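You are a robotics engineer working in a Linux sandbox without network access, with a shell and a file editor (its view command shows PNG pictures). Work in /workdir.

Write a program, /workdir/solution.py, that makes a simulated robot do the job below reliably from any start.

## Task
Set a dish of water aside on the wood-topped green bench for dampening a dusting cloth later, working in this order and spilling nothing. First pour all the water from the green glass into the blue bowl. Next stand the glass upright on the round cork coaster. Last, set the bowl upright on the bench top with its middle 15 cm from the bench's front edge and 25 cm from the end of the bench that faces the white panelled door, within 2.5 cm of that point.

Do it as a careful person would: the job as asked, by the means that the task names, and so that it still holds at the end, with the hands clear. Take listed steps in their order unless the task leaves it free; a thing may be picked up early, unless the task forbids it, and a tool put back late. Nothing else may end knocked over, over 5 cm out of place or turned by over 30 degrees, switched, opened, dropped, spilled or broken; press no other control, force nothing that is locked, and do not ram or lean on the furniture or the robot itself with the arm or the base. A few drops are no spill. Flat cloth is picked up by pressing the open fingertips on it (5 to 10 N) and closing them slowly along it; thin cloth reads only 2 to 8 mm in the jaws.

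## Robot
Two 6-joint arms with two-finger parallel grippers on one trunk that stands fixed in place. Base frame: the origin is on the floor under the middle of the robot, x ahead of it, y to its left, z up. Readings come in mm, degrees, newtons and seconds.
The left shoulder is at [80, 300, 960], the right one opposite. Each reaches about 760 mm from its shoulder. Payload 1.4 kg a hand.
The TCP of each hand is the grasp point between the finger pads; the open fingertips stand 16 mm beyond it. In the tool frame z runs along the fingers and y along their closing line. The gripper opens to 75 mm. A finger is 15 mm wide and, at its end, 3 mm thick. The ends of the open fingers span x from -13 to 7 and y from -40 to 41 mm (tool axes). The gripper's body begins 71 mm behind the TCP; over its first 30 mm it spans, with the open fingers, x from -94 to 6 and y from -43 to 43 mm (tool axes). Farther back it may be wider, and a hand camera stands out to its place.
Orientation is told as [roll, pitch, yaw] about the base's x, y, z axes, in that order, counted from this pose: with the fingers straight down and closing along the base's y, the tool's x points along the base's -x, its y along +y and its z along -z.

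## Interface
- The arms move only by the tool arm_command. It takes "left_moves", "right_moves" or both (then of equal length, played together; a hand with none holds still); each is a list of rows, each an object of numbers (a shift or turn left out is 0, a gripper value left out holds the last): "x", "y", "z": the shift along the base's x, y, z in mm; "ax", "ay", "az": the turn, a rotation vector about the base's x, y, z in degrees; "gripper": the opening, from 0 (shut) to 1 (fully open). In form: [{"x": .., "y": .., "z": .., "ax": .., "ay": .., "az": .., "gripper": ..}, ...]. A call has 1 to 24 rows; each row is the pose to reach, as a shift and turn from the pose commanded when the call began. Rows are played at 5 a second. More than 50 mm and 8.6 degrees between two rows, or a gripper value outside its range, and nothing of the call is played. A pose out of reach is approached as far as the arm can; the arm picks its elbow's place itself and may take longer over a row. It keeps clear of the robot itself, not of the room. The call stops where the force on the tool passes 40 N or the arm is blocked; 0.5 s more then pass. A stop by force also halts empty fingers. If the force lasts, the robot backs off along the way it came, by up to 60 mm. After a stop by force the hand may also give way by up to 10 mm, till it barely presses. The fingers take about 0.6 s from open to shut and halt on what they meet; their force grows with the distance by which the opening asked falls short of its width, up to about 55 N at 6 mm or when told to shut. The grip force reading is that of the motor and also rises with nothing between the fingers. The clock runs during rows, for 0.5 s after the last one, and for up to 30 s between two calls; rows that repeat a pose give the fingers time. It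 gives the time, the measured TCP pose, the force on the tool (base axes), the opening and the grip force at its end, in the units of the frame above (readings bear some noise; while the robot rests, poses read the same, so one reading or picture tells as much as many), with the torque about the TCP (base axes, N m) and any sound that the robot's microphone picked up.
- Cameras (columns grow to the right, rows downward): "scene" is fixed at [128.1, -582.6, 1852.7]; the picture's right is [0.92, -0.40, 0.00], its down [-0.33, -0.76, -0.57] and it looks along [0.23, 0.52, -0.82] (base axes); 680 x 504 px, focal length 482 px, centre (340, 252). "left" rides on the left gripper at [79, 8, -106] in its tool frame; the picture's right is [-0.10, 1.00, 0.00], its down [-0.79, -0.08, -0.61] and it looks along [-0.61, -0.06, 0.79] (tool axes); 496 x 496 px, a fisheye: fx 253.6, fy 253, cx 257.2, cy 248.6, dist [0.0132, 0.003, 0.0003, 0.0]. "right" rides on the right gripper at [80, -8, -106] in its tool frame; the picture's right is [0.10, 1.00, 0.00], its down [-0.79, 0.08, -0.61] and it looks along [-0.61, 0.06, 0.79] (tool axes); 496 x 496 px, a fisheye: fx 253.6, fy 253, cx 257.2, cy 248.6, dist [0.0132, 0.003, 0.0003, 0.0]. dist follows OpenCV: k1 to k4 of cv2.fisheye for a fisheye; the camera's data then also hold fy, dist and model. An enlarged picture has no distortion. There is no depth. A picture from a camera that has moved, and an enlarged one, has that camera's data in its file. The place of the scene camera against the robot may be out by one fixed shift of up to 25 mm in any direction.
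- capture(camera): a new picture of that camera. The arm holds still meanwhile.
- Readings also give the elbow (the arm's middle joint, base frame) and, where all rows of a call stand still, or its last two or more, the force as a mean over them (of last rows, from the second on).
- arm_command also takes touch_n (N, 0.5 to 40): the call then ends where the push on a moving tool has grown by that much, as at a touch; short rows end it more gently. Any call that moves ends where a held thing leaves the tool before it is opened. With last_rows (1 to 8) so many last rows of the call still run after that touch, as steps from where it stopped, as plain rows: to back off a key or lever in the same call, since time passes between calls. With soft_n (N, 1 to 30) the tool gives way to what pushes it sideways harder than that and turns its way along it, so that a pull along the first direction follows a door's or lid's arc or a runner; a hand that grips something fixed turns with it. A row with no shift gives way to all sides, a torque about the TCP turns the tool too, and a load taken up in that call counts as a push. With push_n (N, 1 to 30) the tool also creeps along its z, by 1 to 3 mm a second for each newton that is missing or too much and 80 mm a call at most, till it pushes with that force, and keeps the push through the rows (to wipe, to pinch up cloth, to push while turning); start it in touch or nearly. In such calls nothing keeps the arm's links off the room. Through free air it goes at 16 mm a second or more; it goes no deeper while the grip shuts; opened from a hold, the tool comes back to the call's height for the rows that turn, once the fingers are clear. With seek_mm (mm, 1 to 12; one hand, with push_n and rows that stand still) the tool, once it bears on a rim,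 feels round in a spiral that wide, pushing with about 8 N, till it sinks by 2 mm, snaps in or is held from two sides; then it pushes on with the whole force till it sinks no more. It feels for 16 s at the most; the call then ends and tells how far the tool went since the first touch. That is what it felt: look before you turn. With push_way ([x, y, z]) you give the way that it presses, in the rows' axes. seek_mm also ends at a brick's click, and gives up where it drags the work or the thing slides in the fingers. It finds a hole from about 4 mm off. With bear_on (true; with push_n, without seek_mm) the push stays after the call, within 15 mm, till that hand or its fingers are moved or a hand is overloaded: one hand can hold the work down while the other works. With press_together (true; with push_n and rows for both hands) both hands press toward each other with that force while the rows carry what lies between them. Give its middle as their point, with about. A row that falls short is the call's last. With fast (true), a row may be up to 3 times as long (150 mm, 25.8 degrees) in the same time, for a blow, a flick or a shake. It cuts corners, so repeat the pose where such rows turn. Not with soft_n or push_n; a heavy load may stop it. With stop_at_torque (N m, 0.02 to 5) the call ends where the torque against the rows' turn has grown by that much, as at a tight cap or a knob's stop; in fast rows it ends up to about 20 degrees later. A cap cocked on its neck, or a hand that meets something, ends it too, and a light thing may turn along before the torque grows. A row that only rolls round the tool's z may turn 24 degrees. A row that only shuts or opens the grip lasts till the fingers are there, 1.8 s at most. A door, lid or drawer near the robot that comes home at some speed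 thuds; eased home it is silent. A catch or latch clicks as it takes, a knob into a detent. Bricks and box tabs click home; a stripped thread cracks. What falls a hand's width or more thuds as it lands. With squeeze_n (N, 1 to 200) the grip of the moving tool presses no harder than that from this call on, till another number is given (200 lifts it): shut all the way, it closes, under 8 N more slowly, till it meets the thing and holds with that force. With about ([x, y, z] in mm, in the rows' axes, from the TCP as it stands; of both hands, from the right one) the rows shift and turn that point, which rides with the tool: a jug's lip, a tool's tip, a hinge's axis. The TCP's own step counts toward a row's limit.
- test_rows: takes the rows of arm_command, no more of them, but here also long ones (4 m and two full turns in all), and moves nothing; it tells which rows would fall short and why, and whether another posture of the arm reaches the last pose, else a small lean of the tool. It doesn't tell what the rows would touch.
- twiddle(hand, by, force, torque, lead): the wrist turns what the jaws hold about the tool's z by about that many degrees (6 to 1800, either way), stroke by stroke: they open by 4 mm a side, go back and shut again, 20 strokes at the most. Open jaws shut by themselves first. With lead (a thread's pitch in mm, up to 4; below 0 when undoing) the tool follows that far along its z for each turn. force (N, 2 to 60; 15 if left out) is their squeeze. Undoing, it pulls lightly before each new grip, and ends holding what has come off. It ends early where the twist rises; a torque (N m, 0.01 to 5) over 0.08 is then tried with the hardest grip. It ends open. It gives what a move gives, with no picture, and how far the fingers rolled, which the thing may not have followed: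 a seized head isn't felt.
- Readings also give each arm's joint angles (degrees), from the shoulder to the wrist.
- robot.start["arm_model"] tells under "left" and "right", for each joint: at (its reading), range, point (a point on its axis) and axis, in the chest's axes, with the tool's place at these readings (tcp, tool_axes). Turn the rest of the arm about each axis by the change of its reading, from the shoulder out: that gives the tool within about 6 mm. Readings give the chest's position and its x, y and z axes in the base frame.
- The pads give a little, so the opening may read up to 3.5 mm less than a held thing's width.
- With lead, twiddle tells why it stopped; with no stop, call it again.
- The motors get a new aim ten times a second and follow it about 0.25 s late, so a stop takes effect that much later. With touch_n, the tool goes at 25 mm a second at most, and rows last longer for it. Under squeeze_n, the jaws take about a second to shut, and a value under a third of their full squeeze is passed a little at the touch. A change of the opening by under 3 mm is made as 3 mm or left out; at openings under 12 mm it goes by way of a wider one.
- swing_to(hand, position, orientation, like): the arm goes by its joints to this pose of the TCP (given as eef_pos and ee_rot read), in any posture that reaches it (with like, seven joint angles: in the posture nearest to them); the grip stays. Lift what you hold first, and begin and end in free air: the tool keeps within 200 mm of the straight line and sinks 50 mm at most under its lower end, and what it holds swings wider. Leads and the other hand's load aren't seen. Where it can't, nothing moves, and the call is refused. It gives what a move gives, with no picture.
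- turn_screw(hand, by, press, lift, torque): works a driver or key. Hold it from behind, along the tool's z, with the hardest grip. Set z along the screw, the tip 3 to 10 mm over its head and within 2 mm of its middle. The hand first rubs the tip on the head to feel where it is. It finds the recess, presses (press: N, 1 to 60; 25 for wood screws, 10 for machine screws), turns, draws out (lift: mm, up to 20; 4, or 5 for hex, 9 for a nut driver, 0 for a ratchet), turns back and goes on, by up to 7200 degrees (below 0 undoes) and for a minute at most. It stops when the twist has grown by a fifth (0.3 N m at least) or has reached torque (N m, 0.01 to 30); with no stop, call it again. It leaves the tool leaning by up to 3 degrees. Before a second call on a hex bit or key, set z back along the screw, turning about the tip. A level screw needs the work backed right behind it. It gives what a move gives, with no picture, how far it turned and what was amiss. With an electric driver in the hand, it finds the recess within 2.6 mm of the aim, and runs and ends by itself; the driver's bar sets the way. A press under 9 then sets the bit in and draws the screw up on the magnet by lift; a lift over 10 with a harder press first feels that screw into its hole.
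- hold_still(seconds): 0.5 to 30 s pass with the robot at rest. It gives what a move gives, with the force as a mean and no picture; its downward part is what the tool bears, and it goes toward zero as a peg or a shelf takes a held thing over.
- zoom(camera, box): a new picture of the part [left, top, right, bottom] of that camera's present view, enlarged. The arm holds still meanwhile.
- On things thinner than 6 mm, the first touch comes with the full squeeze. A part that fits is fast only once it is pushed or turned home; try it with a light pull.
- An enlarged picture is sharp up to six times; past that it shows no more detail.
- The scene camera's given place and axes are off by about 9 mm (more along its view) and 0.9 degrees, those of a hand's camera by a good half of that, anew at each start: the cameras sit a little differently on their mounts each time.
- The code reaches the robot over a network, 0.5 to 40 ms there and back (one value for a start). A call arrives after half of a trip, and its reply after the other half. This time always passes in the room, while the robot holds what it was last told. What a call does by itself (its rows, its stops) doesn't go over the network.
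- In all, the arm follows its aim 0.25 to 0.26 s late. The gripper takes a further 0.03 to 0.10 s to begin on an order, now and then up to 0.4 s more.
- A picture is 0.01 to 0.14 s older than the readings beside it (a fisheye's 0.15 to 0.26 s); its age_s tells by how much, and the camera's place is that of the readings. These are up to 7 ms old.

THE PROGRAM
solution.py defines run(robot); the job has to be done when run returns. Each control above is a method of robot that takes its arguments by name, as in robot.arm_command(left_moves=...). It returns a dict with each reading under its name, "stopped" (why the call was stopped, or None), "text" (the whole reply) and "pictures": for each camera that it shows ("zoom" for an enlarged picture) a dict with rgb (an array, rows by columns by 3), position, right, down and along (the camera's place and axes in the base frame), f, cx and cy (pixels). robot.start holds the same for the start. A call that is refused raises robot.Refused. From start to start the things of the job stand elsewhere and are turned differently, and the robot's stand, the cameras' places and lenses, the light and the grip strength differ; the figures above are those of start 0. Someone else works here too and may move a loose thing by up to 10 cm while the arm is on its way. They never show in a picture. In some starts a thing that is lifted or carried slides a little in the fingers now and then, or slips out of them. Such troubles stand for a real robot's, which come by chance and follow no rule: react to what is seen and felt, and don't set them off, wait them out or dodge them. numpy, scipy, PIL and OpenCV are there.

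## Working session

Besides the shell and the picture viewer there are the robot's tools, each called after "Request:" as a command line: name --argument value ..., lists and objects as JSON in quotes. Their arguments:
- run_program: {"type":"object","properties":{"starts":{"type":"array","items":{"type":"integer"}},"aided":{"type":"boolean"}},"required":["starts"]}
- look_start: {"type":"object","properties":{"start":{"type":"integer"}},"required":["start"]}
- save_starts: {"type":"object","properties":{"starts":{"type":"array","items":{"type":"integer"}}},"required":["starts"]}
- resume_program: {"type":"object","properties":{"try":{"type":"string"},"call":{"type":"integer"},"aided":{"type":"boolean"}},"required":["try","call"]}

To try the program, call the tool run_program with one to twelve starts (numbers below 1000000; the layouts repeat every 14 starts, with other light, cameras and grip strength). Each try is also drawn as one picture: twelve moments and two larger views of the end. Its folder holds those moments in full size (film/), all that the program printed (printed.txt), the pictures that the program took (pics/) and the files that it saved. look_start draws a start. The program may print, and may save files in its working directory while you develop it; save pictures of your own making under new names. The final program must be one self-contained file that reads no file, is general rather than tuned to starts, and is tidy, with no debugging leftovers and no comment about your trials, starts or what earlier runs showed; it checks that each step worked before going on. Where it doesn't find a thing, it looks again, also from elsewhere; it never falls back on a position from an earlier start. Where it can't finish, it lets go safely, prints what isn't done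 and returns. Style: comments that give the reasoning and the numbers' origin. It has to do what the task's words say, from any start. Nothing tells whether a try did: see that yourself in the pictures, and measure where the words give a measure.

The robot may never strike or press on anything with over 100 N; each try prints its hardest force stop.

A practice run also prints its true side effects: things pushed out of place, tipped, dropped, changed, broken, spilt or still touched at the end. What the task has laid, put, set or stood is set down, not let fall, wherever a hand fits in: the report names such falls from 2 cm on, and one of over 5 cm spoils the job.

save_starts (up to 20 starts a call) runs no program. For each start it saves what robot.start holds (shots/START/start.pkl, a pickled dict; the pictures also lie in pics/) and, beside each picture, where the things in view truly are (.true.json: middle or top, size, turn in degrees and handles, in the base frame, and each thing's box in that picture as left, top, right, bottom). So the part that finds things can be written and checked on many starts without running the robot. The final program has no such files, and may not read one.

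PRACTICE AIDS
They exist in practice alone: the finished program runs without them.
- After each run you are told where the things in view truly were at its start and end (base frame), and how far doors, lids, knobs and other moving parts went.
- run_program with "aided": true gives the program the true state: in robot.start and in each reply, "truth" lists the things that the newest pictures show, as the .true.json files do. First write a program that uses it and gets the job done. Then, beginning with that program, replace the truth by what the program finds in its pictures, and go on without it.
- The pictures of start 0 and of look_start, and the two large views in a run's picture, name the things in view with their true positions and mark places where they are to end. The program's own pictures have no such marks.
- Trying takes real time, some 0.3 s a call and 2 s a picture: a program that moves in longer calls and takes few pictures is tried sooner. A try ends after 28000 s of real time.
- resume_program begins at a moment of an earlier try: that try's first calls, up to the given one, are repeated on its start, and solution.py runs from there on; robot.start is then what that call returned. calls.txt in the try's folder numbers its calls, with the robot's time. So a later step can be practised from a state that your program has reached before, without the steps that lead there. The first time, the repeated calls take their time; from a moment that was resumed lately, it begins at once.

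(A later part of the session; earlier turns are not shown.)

View /workdir/tmp/a.png

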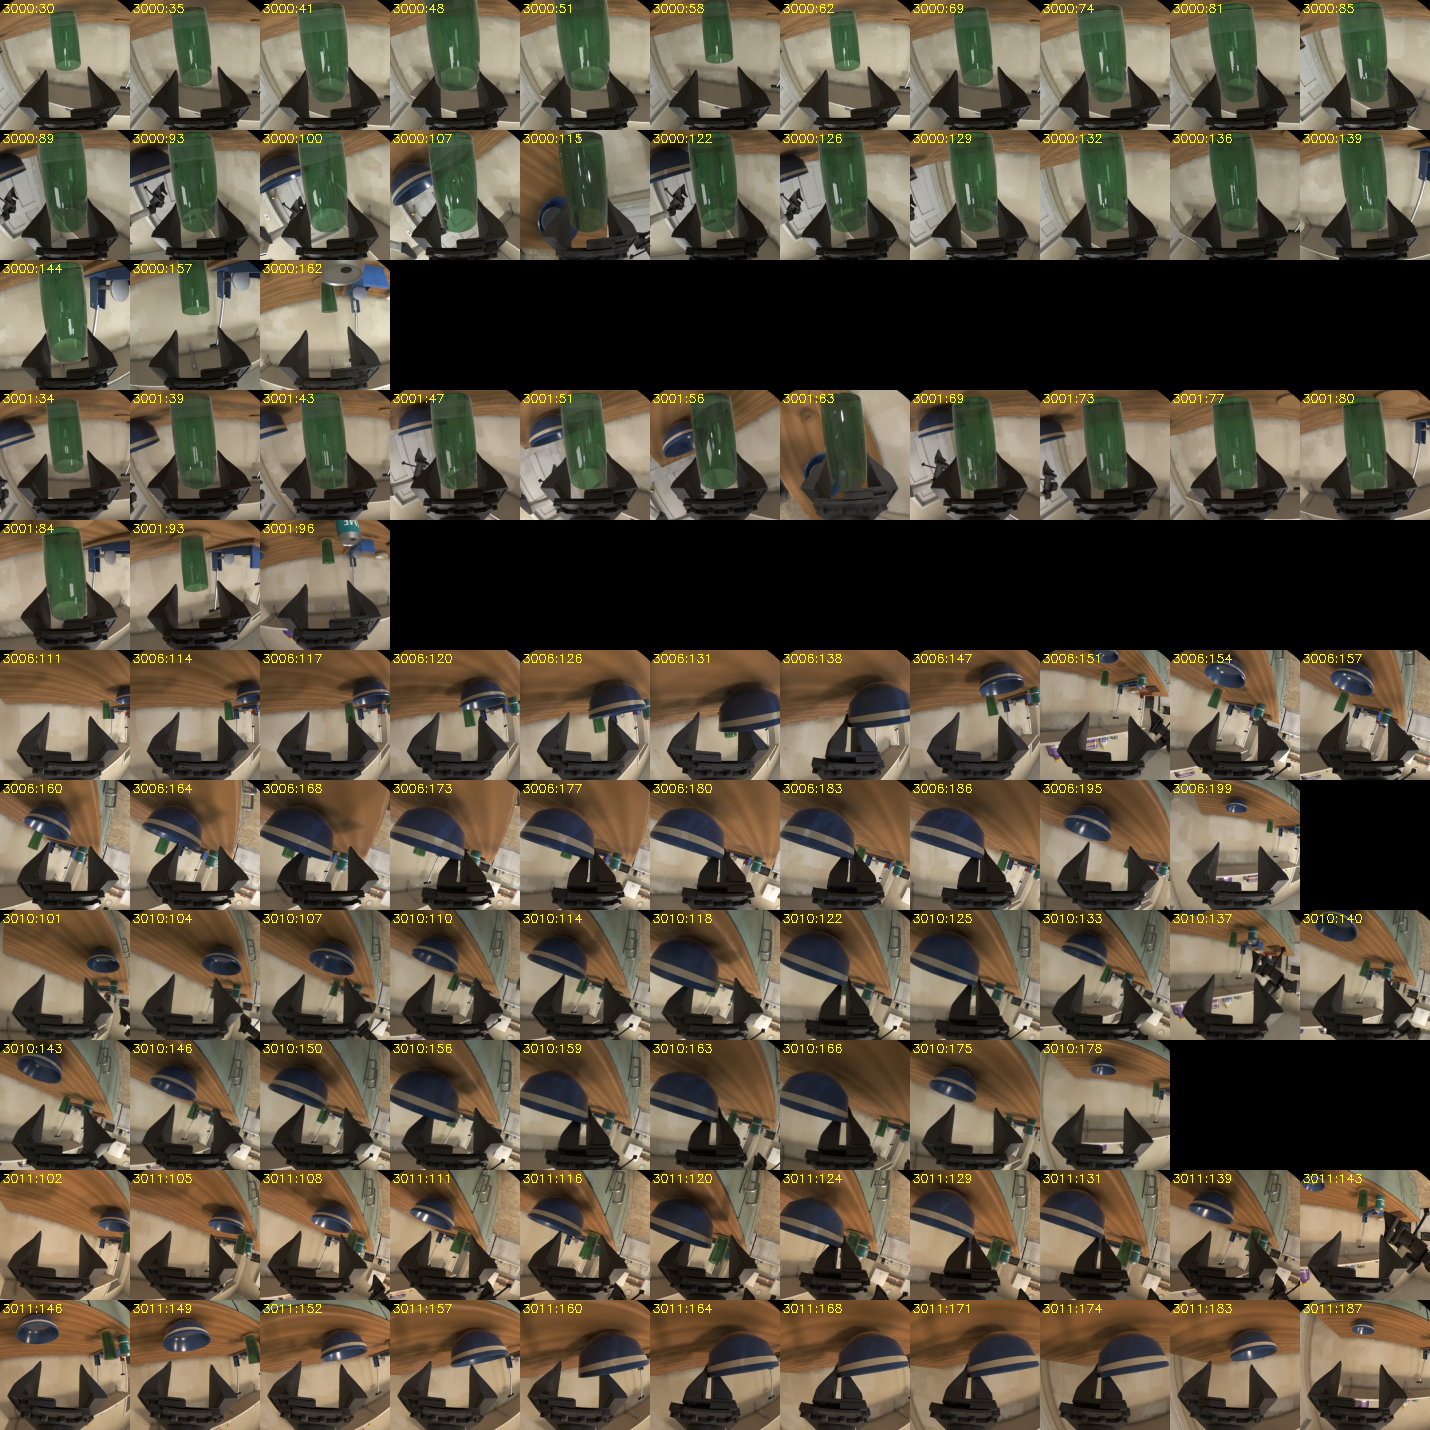

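```bash
cd /workdir/dev && cat pd.py; python3 pd.py 025_start228 026_start242 028_start256 030_start304 2>&1 | cut -c1-170; cd ..; python3 - <<'E'
import json,glob,numpy as np
for p in sorted(glob.glob('runs/033_start3000/pics/*_left.json')):
    n=int(p.split('/')[-1][:3])
    if 120<n<165: j=json.load(open(p)); print(n,j['position'],j['along'])
E
sed -n '118,142p' runs/033_start3000/calls.txt | tr '\n' ';'
```

```text
"""true path of the glass during its last put-down"""
import pickle,sys,numpy as np,re
np.set_printoptions(precision=1,suppress=True,linewidth=200)
for run in sys.argv[1:]:
    L=pickle.load(open(f'../runs/{run}/log.pkl','rb')); lines=open(f'../runs/{run}/log.txt').read().split('\n')
    p=[int(l.split()[0]) for l in lines if 'placed glass' in l][0]; d=max(int(l.split()[0]) for l in lines if ' down ' in l and int(l.split()[0])<p)
    co=None; out=[]
    for k,(n,kw,r) in enumerate(L[:d+5]):
        for t in r.get('truth') or []:
            if 'coaster' in t['name']: co=np.array(t['centre'])
        if k>=d-4 and n!='capture':
            for t in r.get('truth') or []:
                if 'glass' in t['name']: out.append('%d%s:%s t%d'%(k,'D' if k==d else '',(np.array(t['centre'])-co-[0,0,68]).astype(int),t['tilt']))
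    print(run,' '.join(out))
025_start228 95:[-14  -1  27] t3 96:[-13   0  19] t2 97:[-18   0   1] t1 98:[-16   0   6] t1 99D:[-7  0  0] t0 100:[-8  0  0] t1 101:[-9  0  0] t0 102:[-9  0  0] t0
026_start242 93:[-26  -2   4] t3 94:[-22  -3  19] t5 95:[-16  -2   2] t4 96:[-19  -1   8] t4 97D:[-15  -1   2] t5 98:[-15  -1   2] t5 99:[-9  0  0] t0 100:[-9  0  0] t0 1
028_start256 103:[ 0 -1 14] t5 104:[ 2 -1 15] t6 105:[ 0 -1  9] t5 106:[ 2 -1  2] t5 107D:[ 3 -1  2] t6 108:[ 4 -1  2] t6 109:[11  1  0] t0 110:[11  1  0] t0
030_start304 66:[ 0 -1 26] t5 67:[ 1 -1 20] t4 68:[ 1 -1  3] t4 69D:[ 2 -1  2] t5 70:[ 2 -1  2] t5 71:[ 8 -2  0] t0 72:[ 8 -2  0] t0
122 [622.6, 42.1, 965.5] [0.2189, -0.8021, 0.5556]
126 [622.6, 84.2, 966.9] [0.3796, -0.7453, 0.5482]
129 [625.8, 130.6, 966.5] [0.545, -0.6275, 0.556]
132 [633.5, 172.9, 970.4] [0.6738, -0.4807, 0.5611]
136 [649.2, 210.1, 976.4] [0.7628, -0.2975, 0.5742]
139 [669.3, 244.8, 979.3] [0.8058, -0.1033, 0.5831]
144 [697.5, 285.8, 981.3] [0.8058, 0.1279, 0.5782]
157 [640.1, 274.7, 983.6] [0.7559, 0.1144, 0.6445]
162 [503.5, 326.8, 1089.4] [0.9729, -0.1186, 0.1986]
118 199.7 s capture;119 200.2 s capture;120 206.4 s arm_command;121 206.4 s capture;122 206.9 s capture;123 214.1 s arm_command;124 215.6 s arm_command;125 216.7 s arm_command;126 216.7 s capture;127 217.2 s capture;128 223.2 s arm_command;129 224.7 s arm_command;130 226.2 s arm_command;131 227.7 s arm_command;132 230.1 s arm_command;133 231.6 s arm_command;134 234.2 s arm_command;135 235.3 s arm_command;136 236.4 s arm_command;137 239.7 s arm_command;138 240.8 s arm_command;139 240.8 s capture;140 244.7 s arm_command;141 247.4 s arm_command;142 247.5 s capture;
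```

```bash
cd /workdir && cmp solution.py tmp/solution_final_033.py && echo same && wc solution.py && ls runs | tail -15 && cat dev/strip.py && cat dev/wv.py
```

```text
same
 1653 10632 85829 solution.py
031_start2023
032_start2014
032_start2023
033_start3000
033_start3001
033_start3002
033_start3003
033_start3004
033_start3005
033_start3006
033_start3007
033_start3008
033_start3009
033_start3010
033_start3011
"""strip.py RUN cam first last [RUN cam first last ...]: numbered thumbnails"""
import sys,glob,cv2,numpy as np
a=sys.argv[1:]; ims=[]
for run,cam,lo,hi in zip(a[::4],a[1::4],a[2::4],a[3::4]):
    for p in sorted(glob.glob(f'/workdir/runs/{run}/pics/*_{cam}.png')):
        n=int(p.split('/')[-1][:3])
        if int(lo)<=n<=int(hi):
            im=cv2.resize(cv2.imread(p)[10:430,45:465],(130,130),interpolation=cv2.INTER_AREA); cv2.putText(im,f'{run[-4:]}:{n}',(2,12),0,.4,(0,255,255),1); ims.append(im)
    ims+=[np.zeros_like(ims[0])]*(-len(ims)%11)
cv2.imwrite('/workdir/tmp/a.png',np.vstack([np.hstack(ims[k:k+11]) for k in range(0,len(ims),11)]))
"""montage: for each run, the glass in the hand before, at and after the pour, and the bowl at the end"""
import sys,glob,json,cv2,numpy as np
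TOP={0:(617,380),1:(767,380),2:(617,430),3:(667,430),4:(767,280),5:(617,380),6:(617,380),7:(617,380),8:(617,480),9:(667,480),10:(667,430),11:(767,380),12:(767,380),13:(617,380)}
rows=[]
J=lambda p:json.load(open(p[:-3]+'json'))
def key(j,*names): return np.array([j[k] for k in j if any(n in k for n in names)][0],float)
for d in sys.argv[1:]:
    L=sorted(glob.glob(d+'/pics/*_left.png'))
    roll=[abs(key(J(p),'right')[2]) for p in L]; k=int(np.argmax(roll))
    ims=[cv2.resize(cv2.imread(L[i])[0:400,60:460],(200,200),interpolation=cv2.INTER_AREA) for i in (k-2,k,k+1)]
    p=sorted(glob.glob(d+'/pics/*_scene.png'))[-1]; j=J(p); t=TOP[int(d.split('start')[-1])%14]
    v=np.array([t[0]-137,t[1]-610,940.])-key(j,'position'); v=np.array([key(j,n)@v for n in ('right','down','along')])
    x,y=j['cx']+j['f']*v[0]/v[2],j['cy']+j['f']*v[1]/v[2]; w=int(220*j['f']/v[2])
    ims.append(cv2.resize(cv2.getRectSubPix(cv2.imread(p),(w,w),(float(x),float(y))),(200,200),interpolation=cv2.INTER_CUBIC))
    r=np.hstack(ims); cv2.putText(r,d.split('start')[-1],(3,15),0,.5,(0,255,255),1); rows.append(r)
rows+=[np.zeros_like(rows[0])]*(len(rows)%2)
cv2.imwrite('/workdir/tmp/a.png',np.vstack([np.hstack(rows[k:k+2]) for k in range(0,len(rows),2)]))
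```

```bash
cd /workdir && sed -n 1,330p solution.py
```

```text
"""Pour the green glass into the blue bowl, stand the glass on the coaster, set the bowl aside.

The left hand takes the glass from the side and the right hand takes the bowl by its rim.
Things are found by fitting their known outlines to the pictures of all three cameras at
once, and are looked for afresh before every step, since someone may have moved them.
Units: mm, degrees, newtons, in the base frame unless "tool frame" is said.
"""
import math

import cv2
import numpy as np
from numpy.lib.stride_tricks import sliding_window_view
from scipy.sparse.csgraph import dijkstra
from scipy.spatial.distance import cdist
from scipy.spatial.transform import Rotation

UP = np.array([0.0, 0.0, 1.0])


class GiveUp(Exception):
    """A step cannot be done safely."""


class Interrupted(Exception):
    """A move went wrong: the hand met something, fell short, or is losing what it holds."""


class Changed(Exception):
    """Something is no longer where the plan took it to be."""


# ---------------------------------------------------------------- geometry

def norm(v):
    return np.linalg.norm(v, axis=-1)


def unit(v):
    v = np.asarray(v, float)
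    return v / norm(v)[..., None]


def turn(vector):
    """Matrices of rotation vectors."""
    vector = np.radians(np.asarray(vector, float))
    return Rotation.from_rotvec(vector.reshape(-1, 3)).as_matrix().reshape(vector.shape + (3,))


def turn_of(matrix):
    return np.degrees(Rotation.from_matrix(matrix).as_rotvec())


def about(axis, angle):
    """Matrices of turns about the x, y or z axis (0, 1, 2)."""
    angle = np.radians(angle)
    i, j = (axis + 1) % 3, (axis + 2) % 3
    matrix = np.zeros(np.shape(angle) + (3, 3))
    matrix[..., axis, axis] = 1
    matrix[..., i, i] = matrix[..., j, j] = np.cos(angle)
    matrix[..., j, i] = np.sin(angle)
    matrix[..., i, j] = -matrix[..., j, i]
    return matrix


def apply(matrix, vector):
    return (matrix @ np.asarray(vector, float)[..., None])[..., 0]


def placed(origin, axes, points):
    """A body's points in the frame in which its origin and axes are given."""
    return origin[..., None, :] + points @ np.swapaxes(axes, -1, -2)


def heading(azimuth):
    """Level unit vectors."""
    return about(2, azimuth)[..., 0]


def azimuth_of(vector):
    return np.degrees(np.arctan2(vector[..., 1], vector[..., 0]))


def angle_between(a, b):
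    return np.degrees(np.arccos(np.clip(np.sum(unit(a) * unit(b), -1), -1, 1)))


def circle(count):
    return heading(np.arange(count) * 360 / count)


def grid(*values):
    """All combinations, one a row."""
    return np.stack(np.meshgrid(*values, indexing="ij"), -1).reshape(-1, len(values)).astype(float)


def ramp(value, zero, one):
    return np.clip((value - zero) / (one - zero), 0, 1)


def to_box(points, box):
    """Distances to a box given by its low and high corner, negative inside."""
    beyond = np.maximum(box[0] - points, points - box[1])
    return norm(np.maximum(beyond, 0)) + np.minimum(beyond.max(-1), 0)


def to_post(points, foot, radius, height):
    """The same for an upright cylinder."""
    across, above = norm((points - foot)[..., :2]) - radius, points[..., 2] - foot[2] - height
    return np.hypot(np.maximum(across, 0), np.maximum(above, 0)) + np.minimum(np.maximum(across, above), 0)


FINGERS_DOWN = np.diag([-1.0, 1.0, -1.0])  # the tool's axes at roll = pitch = yaw = 0


def tool_axes(yaw, dip):
    """Fingers toward the azimuth yaw, dip degrees below level, closing level, camera underneath."""
    return about(2, yaw) @ about(1, np.asarray(dip) - 90) @ FINGERS_DOWN


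# ---------------------------------------------------------------- the arms

# Link sizes and joint ranges of robot.start["arm_model"]. The joints are counted here as base
# yaw, shoulder, elbow, wrist pitch, wrist swing and roll, with the same signs for both arms.
ARM_BASE = {side: np.array([60.0, 300.0 * side, 960.0]) for side in (1, -1)}  # +1 left, -1 right
SHOULDER_OUT = 20.0
UPPER_ARM = 264.0
FOREARM = np.array([245.0, 0.0, 60.0])
WRIST_LINK = 74.0
WRIST_TO_TCP = np.array([44.0, 0.0, 166.3])
JOINT_LOW = np.array([-140.0, -88.0, 14.0, -88.0, -88.0, -118.0])  # elbow 14 = stretched straight
JOINT_HIGH = np.array([140.0, 118.0, 175.0, 88.0, 88.0, 118.0])

# How far the joints trail their command: N m per radian under a load, and degrees by friction
# (two thirds of their lag in a free move, so that making up for it never overshoots).
STIFFNESS = np.array([80.0, 80.0, 80.0, 13.5, 11.0, 11.0])
FRICTION = np.array([0.2, 0.35, 0.55, 0.45, 0.3, 0.3])

ROW_MM, ROW_DEGREES, CALL_ROWS = 45.0, 8.0, 24  # just inside the limits of arm_command
JAW_MM = 75.0


class Posture:
    """Forward kinematics of one arm for any number of joint sets."""

    def __init__(self, side, q, shift=0.0):
        yaw, lean, bend, pitch, swing, roll = np.moveaxis(np.asarray(q, float), -1, 0)
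        self.side = side
        self.plane = about(2, yaw)
        self.shoulder = ARM_BASE[side] + shift + SHOULDER_OUT * self.plane[..., 0]
        self.elbow = self.shoulder + UPPER_ARM * (self.plane @ about(1, lean))[..., 2]
        self.wrist = self.elbow + self.plane @ about(1, lean + bend - 90) @ FOREARM
        self.link = self.plane @ about(1, lean + bend + pitch - 90)
        self.knuckle = self.wrist + WRIST_LINK * self.link[..., 0]
        self.axes = self.link @ about(2, swing) @ tool_axes(0, 0) @ about(2, roll)
        self.tcp = self.knuckle + self.axes @ WRIST_TO_TCP

    def joints(self):
        """A point on each joint's axis, and that axis."""
        across = self.plane[..., 1]
        points = (self.shoulder - SHOULDER_OUT * self.plane[..., 0], self.shoulder, self.elbow, self.wrist,
                  self.knuckle, self.knuckle)
        axes = (self.plane[..., 2], across, across, across, self.link[..., 2], self.axes[..., 2])
        return np.stack(points, -2), np.stack(axes, -2)

    def balls(self, width):
        """Middles and radii of balls that cover the hand (as in hand_balls) and then the arm."""
        hand = hand_balls(self.side, width)
        links = [(self.knuckle + 60 * self.link[..., 2], 45), (self.wrist, 50), (self.elbow, 55)]
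        links += [(self.wrist + k / 5 * (self.elbow - self.wrist), 44) for k in range(1, 5)]
        links += [(self.elbow + k / 4 * (self.shoulder - self.elbow), 48) for k in range(1, 5)]
        middles = [placed(self.tcp, self.axes, hand[:, :3]), np.stack([link[0] for link in links], -2)]
        return np.concatenate(middles, -2), np.r_[hand[:, 3], [link[1] for link in links]]


GRIPPER_BALLS, HAND_BALLS = 27, 32  # the first so many balls of an arm: without and with its camera


def hand_balls(side, width):
    """Rows of x, y, z, radius in the tool frame: the given sizes of the gripper, and its looks."""
    finger = [(-3, 2, 7, 10), (-10, 5, -10, 15), (-8, 10, -32, 16), (-35, 8, -30, 16),
              (-10, 14, -52, 17), (-42, 14, -52, 17), (-80, 14, -55, 17)]
    fingers = [(x, sign * (y + width / 2), z, radius) for sign in (1, -1) for x, y, z, radius in finger]
    rail = [(x, y, -78, 19) for x in (-8, -46, -84) for y in (-32, 0, 32)]
    motor = [(-44, 0, -115, 34), (-44, 0, -145, 34), (-44, 0, -175, 42), (-84, 0, -100, 22)]
    camera = [(x, 4 * side, -124, 12) for x in (5, 25, 45, 65)] + [(88, 8 * side, -120, 17)]
    return np.array(fingers + rail + motor + camera, float)


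def joints_for(side, tcp, axes):
    """Inverse kinematics, elbow up. Toward a pose that is too far away the arm is stretched straight."""
    knuckle = tcp - axes @ WRIST_TO_TCP - ARM_BASE[side]
    yaw = azimuth_of(knuckle)
    fingers = apply(about(2, -yaw), axes[..., 2])
    swing = np.degrees(np.arcsin(np.clip(fingers[..., 1], -1, 1)))
    dip = np.arctan2(-fingers[..., 2], fingers[..., 0])
    out = norm(knuckle[..., :2]) - WRIST_LINK * np.cos(dip) - SHOULDER_OUT
    up = knuckle[..., 2] + WRIST_LINK * np.sin(dip)
    span, fore = np.hypot(out, up), norm(FOREARM)
    lift = np.arccos(np.clip((UPPER_ARM ** 2 + span ** 2 - fore ** 2) / (2 * UPPER_ARM * span), -1, 1))
    inner = np.arccos(np.clip((UPPER_ARM ** 2 + fore ** 2 - span ** 2) / (2 * UPPER_ARM * fore), -1, 1))
    lean = 90 - np.degrees(np.arctan2(up, out) + lift)
    bend = 180 + np.degrees(math.atan2(FOREARM[2], FOREARM[0]) - inner)
    unrolled = tool_axes(yaw, np.degrees(dip))[..., 0]
    roll = np.degrees(np.arctan2(-np.sum(unrolled * axes[..., 1], -1), np.sum(unrolled * axes[..., 0], -1)))
    return np.stack(np.broadcast_arrays(yaw, lean, bend, np.degrees(dip) - lean - bend + 90, swing, roll), -1)


def joint_room(q):
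    """Degrees to the nearest end of a joint's range; negative for a pose that cannot be taken."""
    return np.minimum(q - JOINT_LOW, JOINT_HIGH - q).min(-1)


def resample(side, path, step_mm, step_degrees):
    """A joint path cut into rows of even pace that start and end gently."""
    path = np.asarray(path, float)
    knots = np.arange(len(path))
    fine = np.linspace(0, knots[-1], 20 * knots[-1] + 1)
    dense = np.stack([np.interp(fine, knots, column) for column in path.T], -1)
    pose = Posture(side, dense)
    shift = norm(np.diff(pose.tcp, axis=0)) / step_mm
    twist = norm(turn_of(pose.axes[1:] @ pose.axes[:-1].transpose(0, 2, 1))) / step_degrees
    # Near full stretch a short shift takes a wide swing of the elbow; done fast, it sets the soft arm bouncing.
    fold = 1.5 * np.abs(np.diff(dense[:, 2])) / step_degrees
    done = np.r_[0, np.cumsum(np.max([shift, twist, fold], 0) + 1e-9)]
    count = int(math.ceil(done[-1])) + 2
    pace = np.minimum(np.minimum(np.arange(1, count + 1), np.arange(count, 0, -1)), 3)
    marks = np.cumsum(pace) / pace.sum() * done[-1]
    return np.stack([np.interp(marks, done, column) for column in dense.T], -1)


class Link:
    """The robot, and its newest readings."""

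    def __init__(self, robot):
        self.robot = robot
        self.readings = robot.start

    def call(self, name, **arguments):
        reply = getattr(self.robot, name)(**arguments)
        if "left_eef_pos" in reply:
            self.readings = reply
        return reply


class Arm:
    """Moves one arm so that its readings, not just its commands, follow a path of joint angles."""

    def __init__(self, link, name):
        self.link, self.name = link, name
        self.side = 1 if name == "left" else -1
        self.commanded = self.pose
        self.weight = 0.0  # of what the hand carries ...
        self.weight_at = np.zeros(3)  # ... and where it acts, tool frame
        self.trim = np.zeros(6)  # joint lag that the sag model leaves unexplained
        self.offset, self.shift = np.zeros(6), np.zeros(3)  # true against read: joints, and the whole arm

    @property
    def pose(self):
        readings = self.link.readings
        axes = Rotation.from_euler("xyz", readings[self.name + "_ee_rot"], degrees=True).as_matrix()
        return np.array(readings[self.name + "_eef_pos"], float), axes @ FINGERS_DOWN

    @property
    def q(self):
        angles = np.array(self.link.readings[self.name + "_joint angles"], float)
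        mirror = self.side
        return np.array([-mirror * angles[0], angles[1], angles[3], angles[4],
                         mirror * (angles[5] - 90), -mirror * angles[6]])

    @property
    def width(self):
        return self.link.readings[self.name + "_gripper_width"]

    def posture(self, q=None):
        """Where the arm truly is at the joint readings q."""
        return Posture(self.side, (self.q if q is None else q) + self.offset, self.shift)

    def joints_for(self, tcp, axes):
        """The joint readings at which the tool truly has this pose."""
        return joints_for(self.side, tcp - self.shift, axes) - self.offset

    def sag(self, q):
        """Degrees by which each joint gives way per newton carried."""
        pose = Posture(self.side, q)
        points, axes = pose.joints()
        lever = ((pose.tcp + pose.axes @ self.weight_at)[..., None, :] - points) / 1000
        return np.degrees(np.sum(axes * np.cross(lever, -UP), -1) / STIFFNESS)

    def _call(self, name, **arguments):
        stopped = self.link.call(name, **arguments)["stopped"]
        if stopped:
            # The robot has moved its command to where the tool was then, so a load has sunk
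            # since, and may have come to rest on something.
            self.commanded, self.trim, self.weight = None, np.zeros(6), 0.7 * self.weight
            raise Interrupted(stopped)

    def _swing(self, q):
        """Rows count from the commanded pose; where that is not known, an absolute move sets it."""
        pose = Posture(self.side, q)
        angles = Rotation.from_matrix(pose.axes @ FINGERS_DOWN).as_euler("xyz", degrees=True)
        try:
            self._call("swing_to", hand=self.name, position=pose.tcp.tolist(), orientation=angles.tolist(),
                       like=list(self.link.readings[self.name + "_joint angles"]))
            self.commanded = pose.tcp, pose.axes
        except self.link.robot.Refused:
            self.commanded = self.pose

    def _command(self, targets):
        """Play commanded joint sets as rows, splitting any step that is too long for one row."""
        targets = np.clip(targets, JOINT_LOW + 0.5, JOINT_HIGH - 0.5)
        if self.commanded is None:
            self._swing(targets[0])
        poses = [self.commanded]
        for q in targets:
            pose = Posture(self.side, q)
            tcp, axes = poses[-1]
            shift, twist = pose.tcp - tcp, turn_of(pose.axes @ axes.T)
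            parts = int(max(norm(shift) / ROW_MM, norm(twist) / ROW_DEGREES)) + 1
            poses += [(tcp + shift * k / parts, turn(twist * k / parts) @ axes) for k in range(1, parts + 1)]
        for chunk in np.array_split(np.arange(1, len(poses)), math.ceil((len(poses) - 1) / CALL_ROWS)):
            tcp, axes = self.commanded
            rows = [dict(zip(("x", "y", "z", "ax", "ay", "az"),
                             np.r_[poses[k][0] - tcp, turn_of(poses[k][1] @ axes.T)].tolist())) for k in chunk]
            self._call("arm_command", **{self.name + "_moves": rows})
            self.commanded = poses[chunk[-1]]

    def play(self, rows, weight=None):
        """Follow joint sets, one a row, with the weight borne changing evenly to the one given."""
        rows = np.asarray(rows, float)
        weights = np.linspace(self.weight, self.weight if weight is None else weight, len(rows) + 1)[1:]
```

```bash
cd /workdir && python3 dev/strip.py 033_start3001 right 80 200 && cp tmp/a.png tmp/s3001.png && python3 dev/wv.py runs/033_* && cp tmp/a.png tmp/w033.png; cut -c1-170 runs/033_start3001/calls.txt | tail -75
```

```text
91 166.9 s arm_command
92 167.0 s capture
93 167.5 s capture
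94 169.5 s arm_command
95 170.6 s arm_command
96 171.7 s arm_command
97 172.8 s arm_command
98 174.8 s arm_command
99 175.9 s arm_command
100 175.9 s capture
101 177.9 s arm_command
102 179.8 s arm_command
103 179.8 s capture
104 181.6 s arm_command
105 184.1 s arm_command
106 185.2 s arm_command
107 186.4 s arm_command
108 186.4 s capture
109 189.8 s capture
110 193.2 s arm_command
111 193.2 s capture
112 193.7 s capture
113 197.4 s capture
114 197.9 s capture
115 203.3 s arm_command
116 204.5 s arm_command
117 207.0 s arm_command
118 208.1 s arm_command
119 209.5 s arm_command
120 211.8 s arm_command
121 211.8 s capture
122 212.3 s capture
123 213.1 s capture
124 216.8 s arm_command
125 219.9 s arm_command
126 219.9 s capture
127 220.5 s capture
128 226.3 s arm_command
129 226.3 s capture
130 226.8 s capture
131 229.2 s arm_command
132 229.2 s capture
133 229.7 s capture
134 232.2 s arm_command
135 232.2 s capture
136 232.8 s capture
137 234.7 s arm_command
138 236.6 s arm_command
139 236.6 s capture
140 238.5 s arm_command
141 240.4 s arm_command
142 241.6 s arm_command
143 242.7 s arm_command
144 243.8 s arm_command
145 243.8 s capture
146 245.6 s arm_command
147 248.1 s arm_command
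148 248.1 s capture
149 251.2 s capture
150 254.2 s arm_command
151 254.2 s capture
152 254.6 s capture
153 260.1 s arm_command
154 260.1 s capture
155 260.6 s capture
156 265.1 s arm_command
157 266.8 s arm_command
158 269.3 s arm_command
159 270.5 s arm_command
160 271.8 s arm_command
161 274.1 s arm_command
162 274.1 s capture
163 279.5 s arm_command
164 279.6 s capture
165 280.1 s capture
```

View /workdir/tmp/s3001.png

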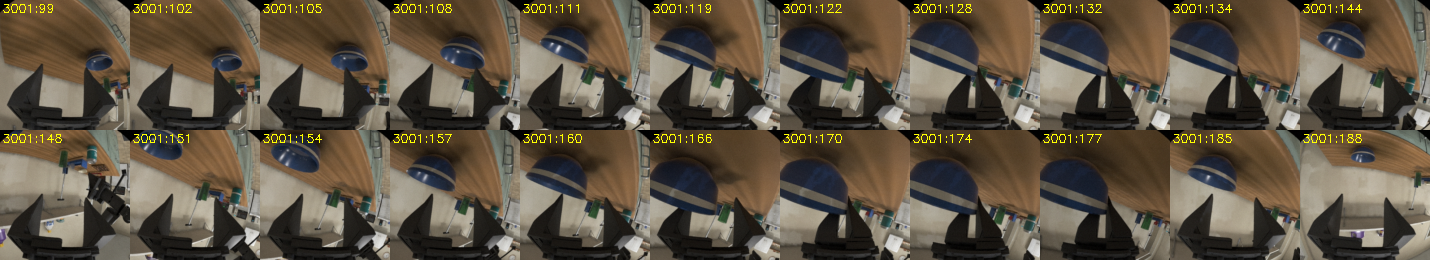

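View /workdir/tmp/w033.png

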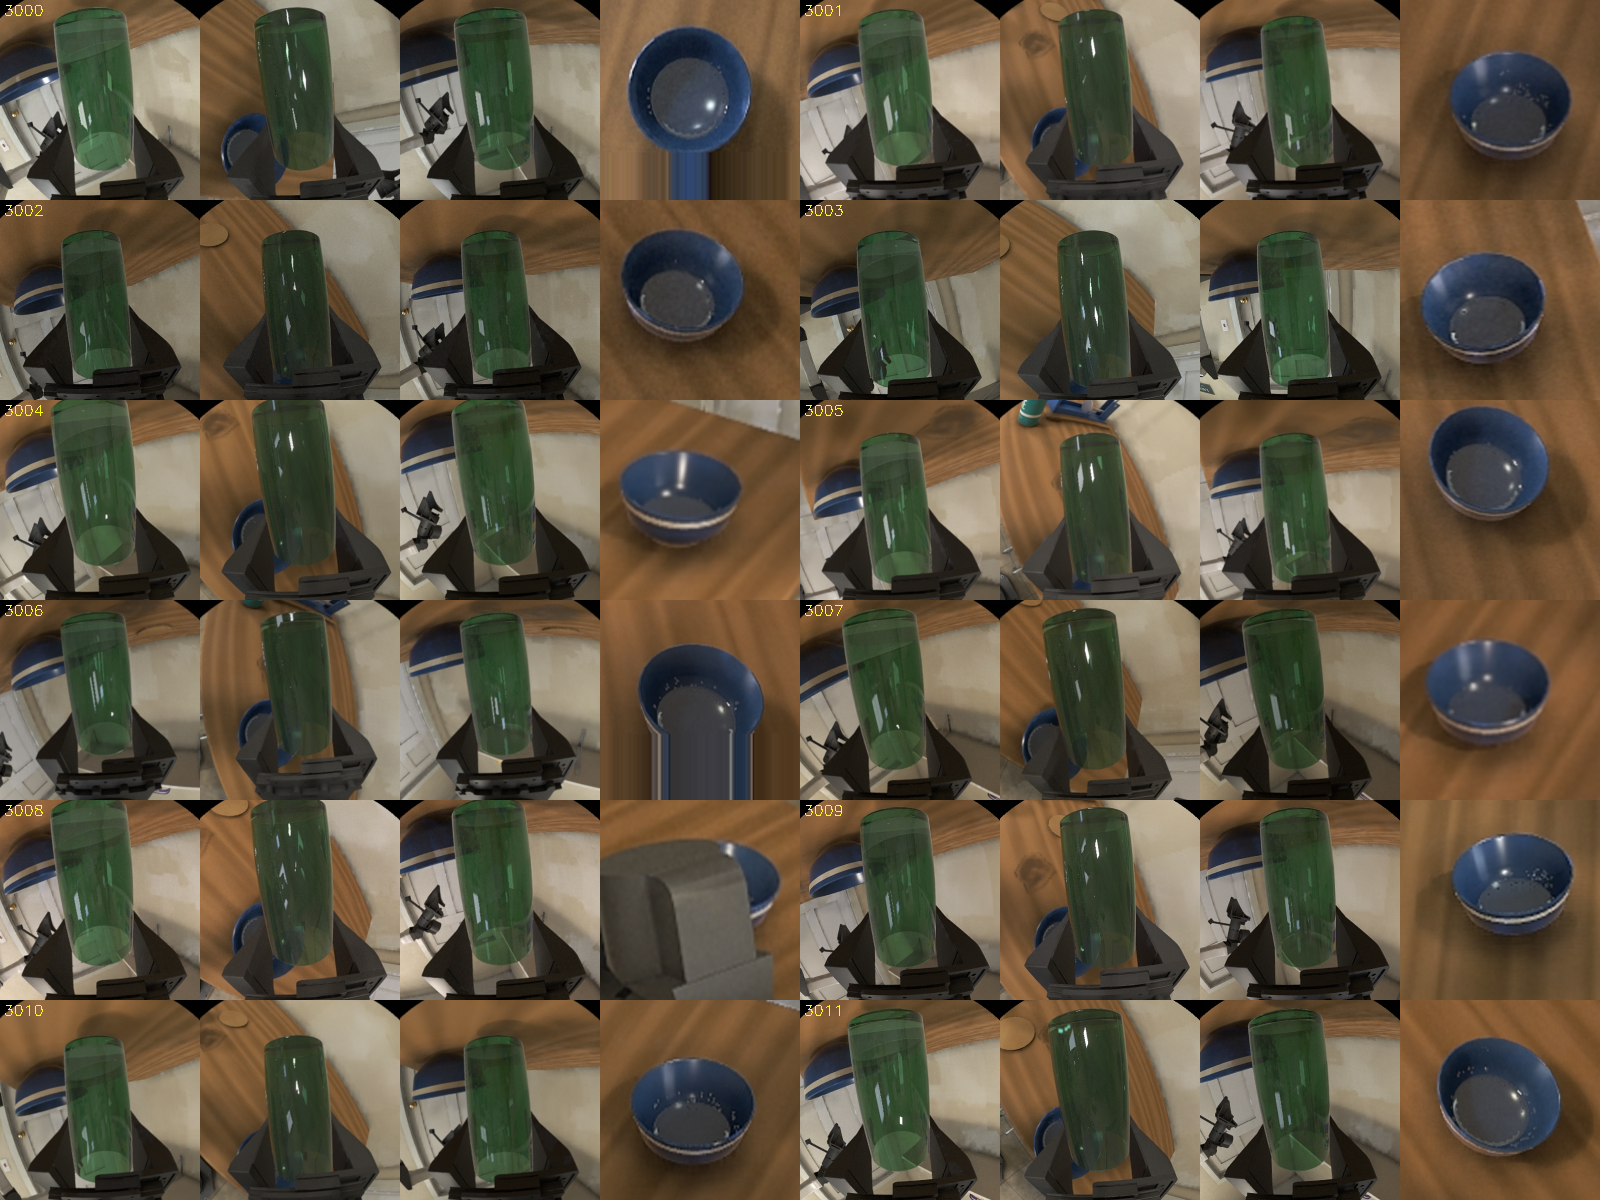

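```bash
cd /workdir && grep -n "^class \|^def \|    def " solution.py | sed -n 60,200p
```

```text
517:    def sample(self, image, rays):
522:    def edges(self, rays, normals, spans, tint, gap):
545:class Belief:
548:    def __init__(self):
551:    def copy(self):
556:    def reset(self, name, mean, sigma):
565:    def blur(self, name, sigma):
570:    def given(self, slopes, values, weights):
588:class World:
596:    def __init__(self, link, arms):
624:    def numbers(self, name, state=None):
627:    def frame(self, body, state=None):
641:    def own_pose(self, thing, state=None):
645:    def foot(self, thing):
648:    def in_bench(self, points):
652:    def on_bench(self, x, y):
656:    def ground(self, points):
663:    def camera(self, view, state=None):
671:    def rays(self, view, points):
675:    def attach(self, thing, arm, spin):
681:    def slips(self, thing):
687:    def detach(self, thing):
693:    def look(self, *cameras):
711:    def study(self, view):
727:        def loosened(things):
760:    def find_bench_edge(self, view, which):
780:    def depths(self, view, but=None):
806:    def likeness(self, view, thing, feet, depths):
812:        def colour(outward):
822:    def search(self, view, thing, prior):
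874:    def search_in_hand(self, view, thing, prior):
909:    def outlines(self, view, things):
933:    def fit(self, view, things, prior, slacks=(12, 8, 4, 2, 0)):
999:class Grip:
1002:    def __init__(self, arm, thing, foot, rest):
1006:    def joints(self, feet, spin, back=0.0, tilt=np.eye(3)):
1011:    def pouring(self, bowl, azimuth, spin, extra, tilts):
1019:    def skin(self):
1026:def side_grips(arm, glass):
1033:def rim_grips(arm, bowl):
1041:def merit_of(room, paths):
1047:def best(options):
1051:class Planner:
1054:    def __init__(self, world):
1059:    def gaps(self, arm, q, held=None, ignore=()):
1098:    def room(self, arm, q, held=None, ignore=()):
1102:    def views(self, arm, target):
1122:    def low(arm, q):
1127:    def free_spot(self, thing, near, margin=0.0):
1144:    def stands(self, grip, foot):
1155:    def places(self, grip, goal):
1163:    def approach(self, arm, thing, later_merit):
1176:    def pours(self, grip):
1192:    def route(self, arm, start, goal, stops, joints_of, held=None):
1205:        def leg(a, b, margin):
1232:    def free_route(self, arm, goal):
1244:    def carry_route(self, grip, foot, spin):
1269:class Job:
1272:    def __init__(self, robot):
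1284:    def watch(self, *cameras):
1297:    def look_at(self, arm, target):
1307:    def find(self, thing):
1321:    def need(self, *things):
1326:    def confirm(self, thing):
1332:    def survey(self):
1351:    def go(self, arm, path, within=8.0):
1364:    def follow(self, arm, legs):
1376:    def present_grip(self, thing):
1379:    def holding(self):
1382:    def check_hold(self):
1396:    def take(self, thing, goal, later_merit):
1419:    def seize(self, grip, spin, way, legs):
1440:    def lift(self, foot, spin):
1451:    def put_down(self, foot, spin):
1462:    def let_go(self, arm):
1477:    def stand(self, goal):
1491:    def carry(self, thing, goal):
1501:    def fetch(self, *things):
1510:    def recover(self):
1532:    def pour(self):
1539:        def later_merit(grip):  # a grip that cannot reach the coaster as well is a last resort
1556:        def tilted(tilts):
1583:    def untilt(self):
1590:    def on_coaster(self):
1593:    def bowl_goal(self):
1596:    def bring(self, thing, goal, tolerance):
1607:    def stand_glass(self):
1613:    def set_bowl(self):
1618:    def persist(self, step):
1637:def run(robot):
```

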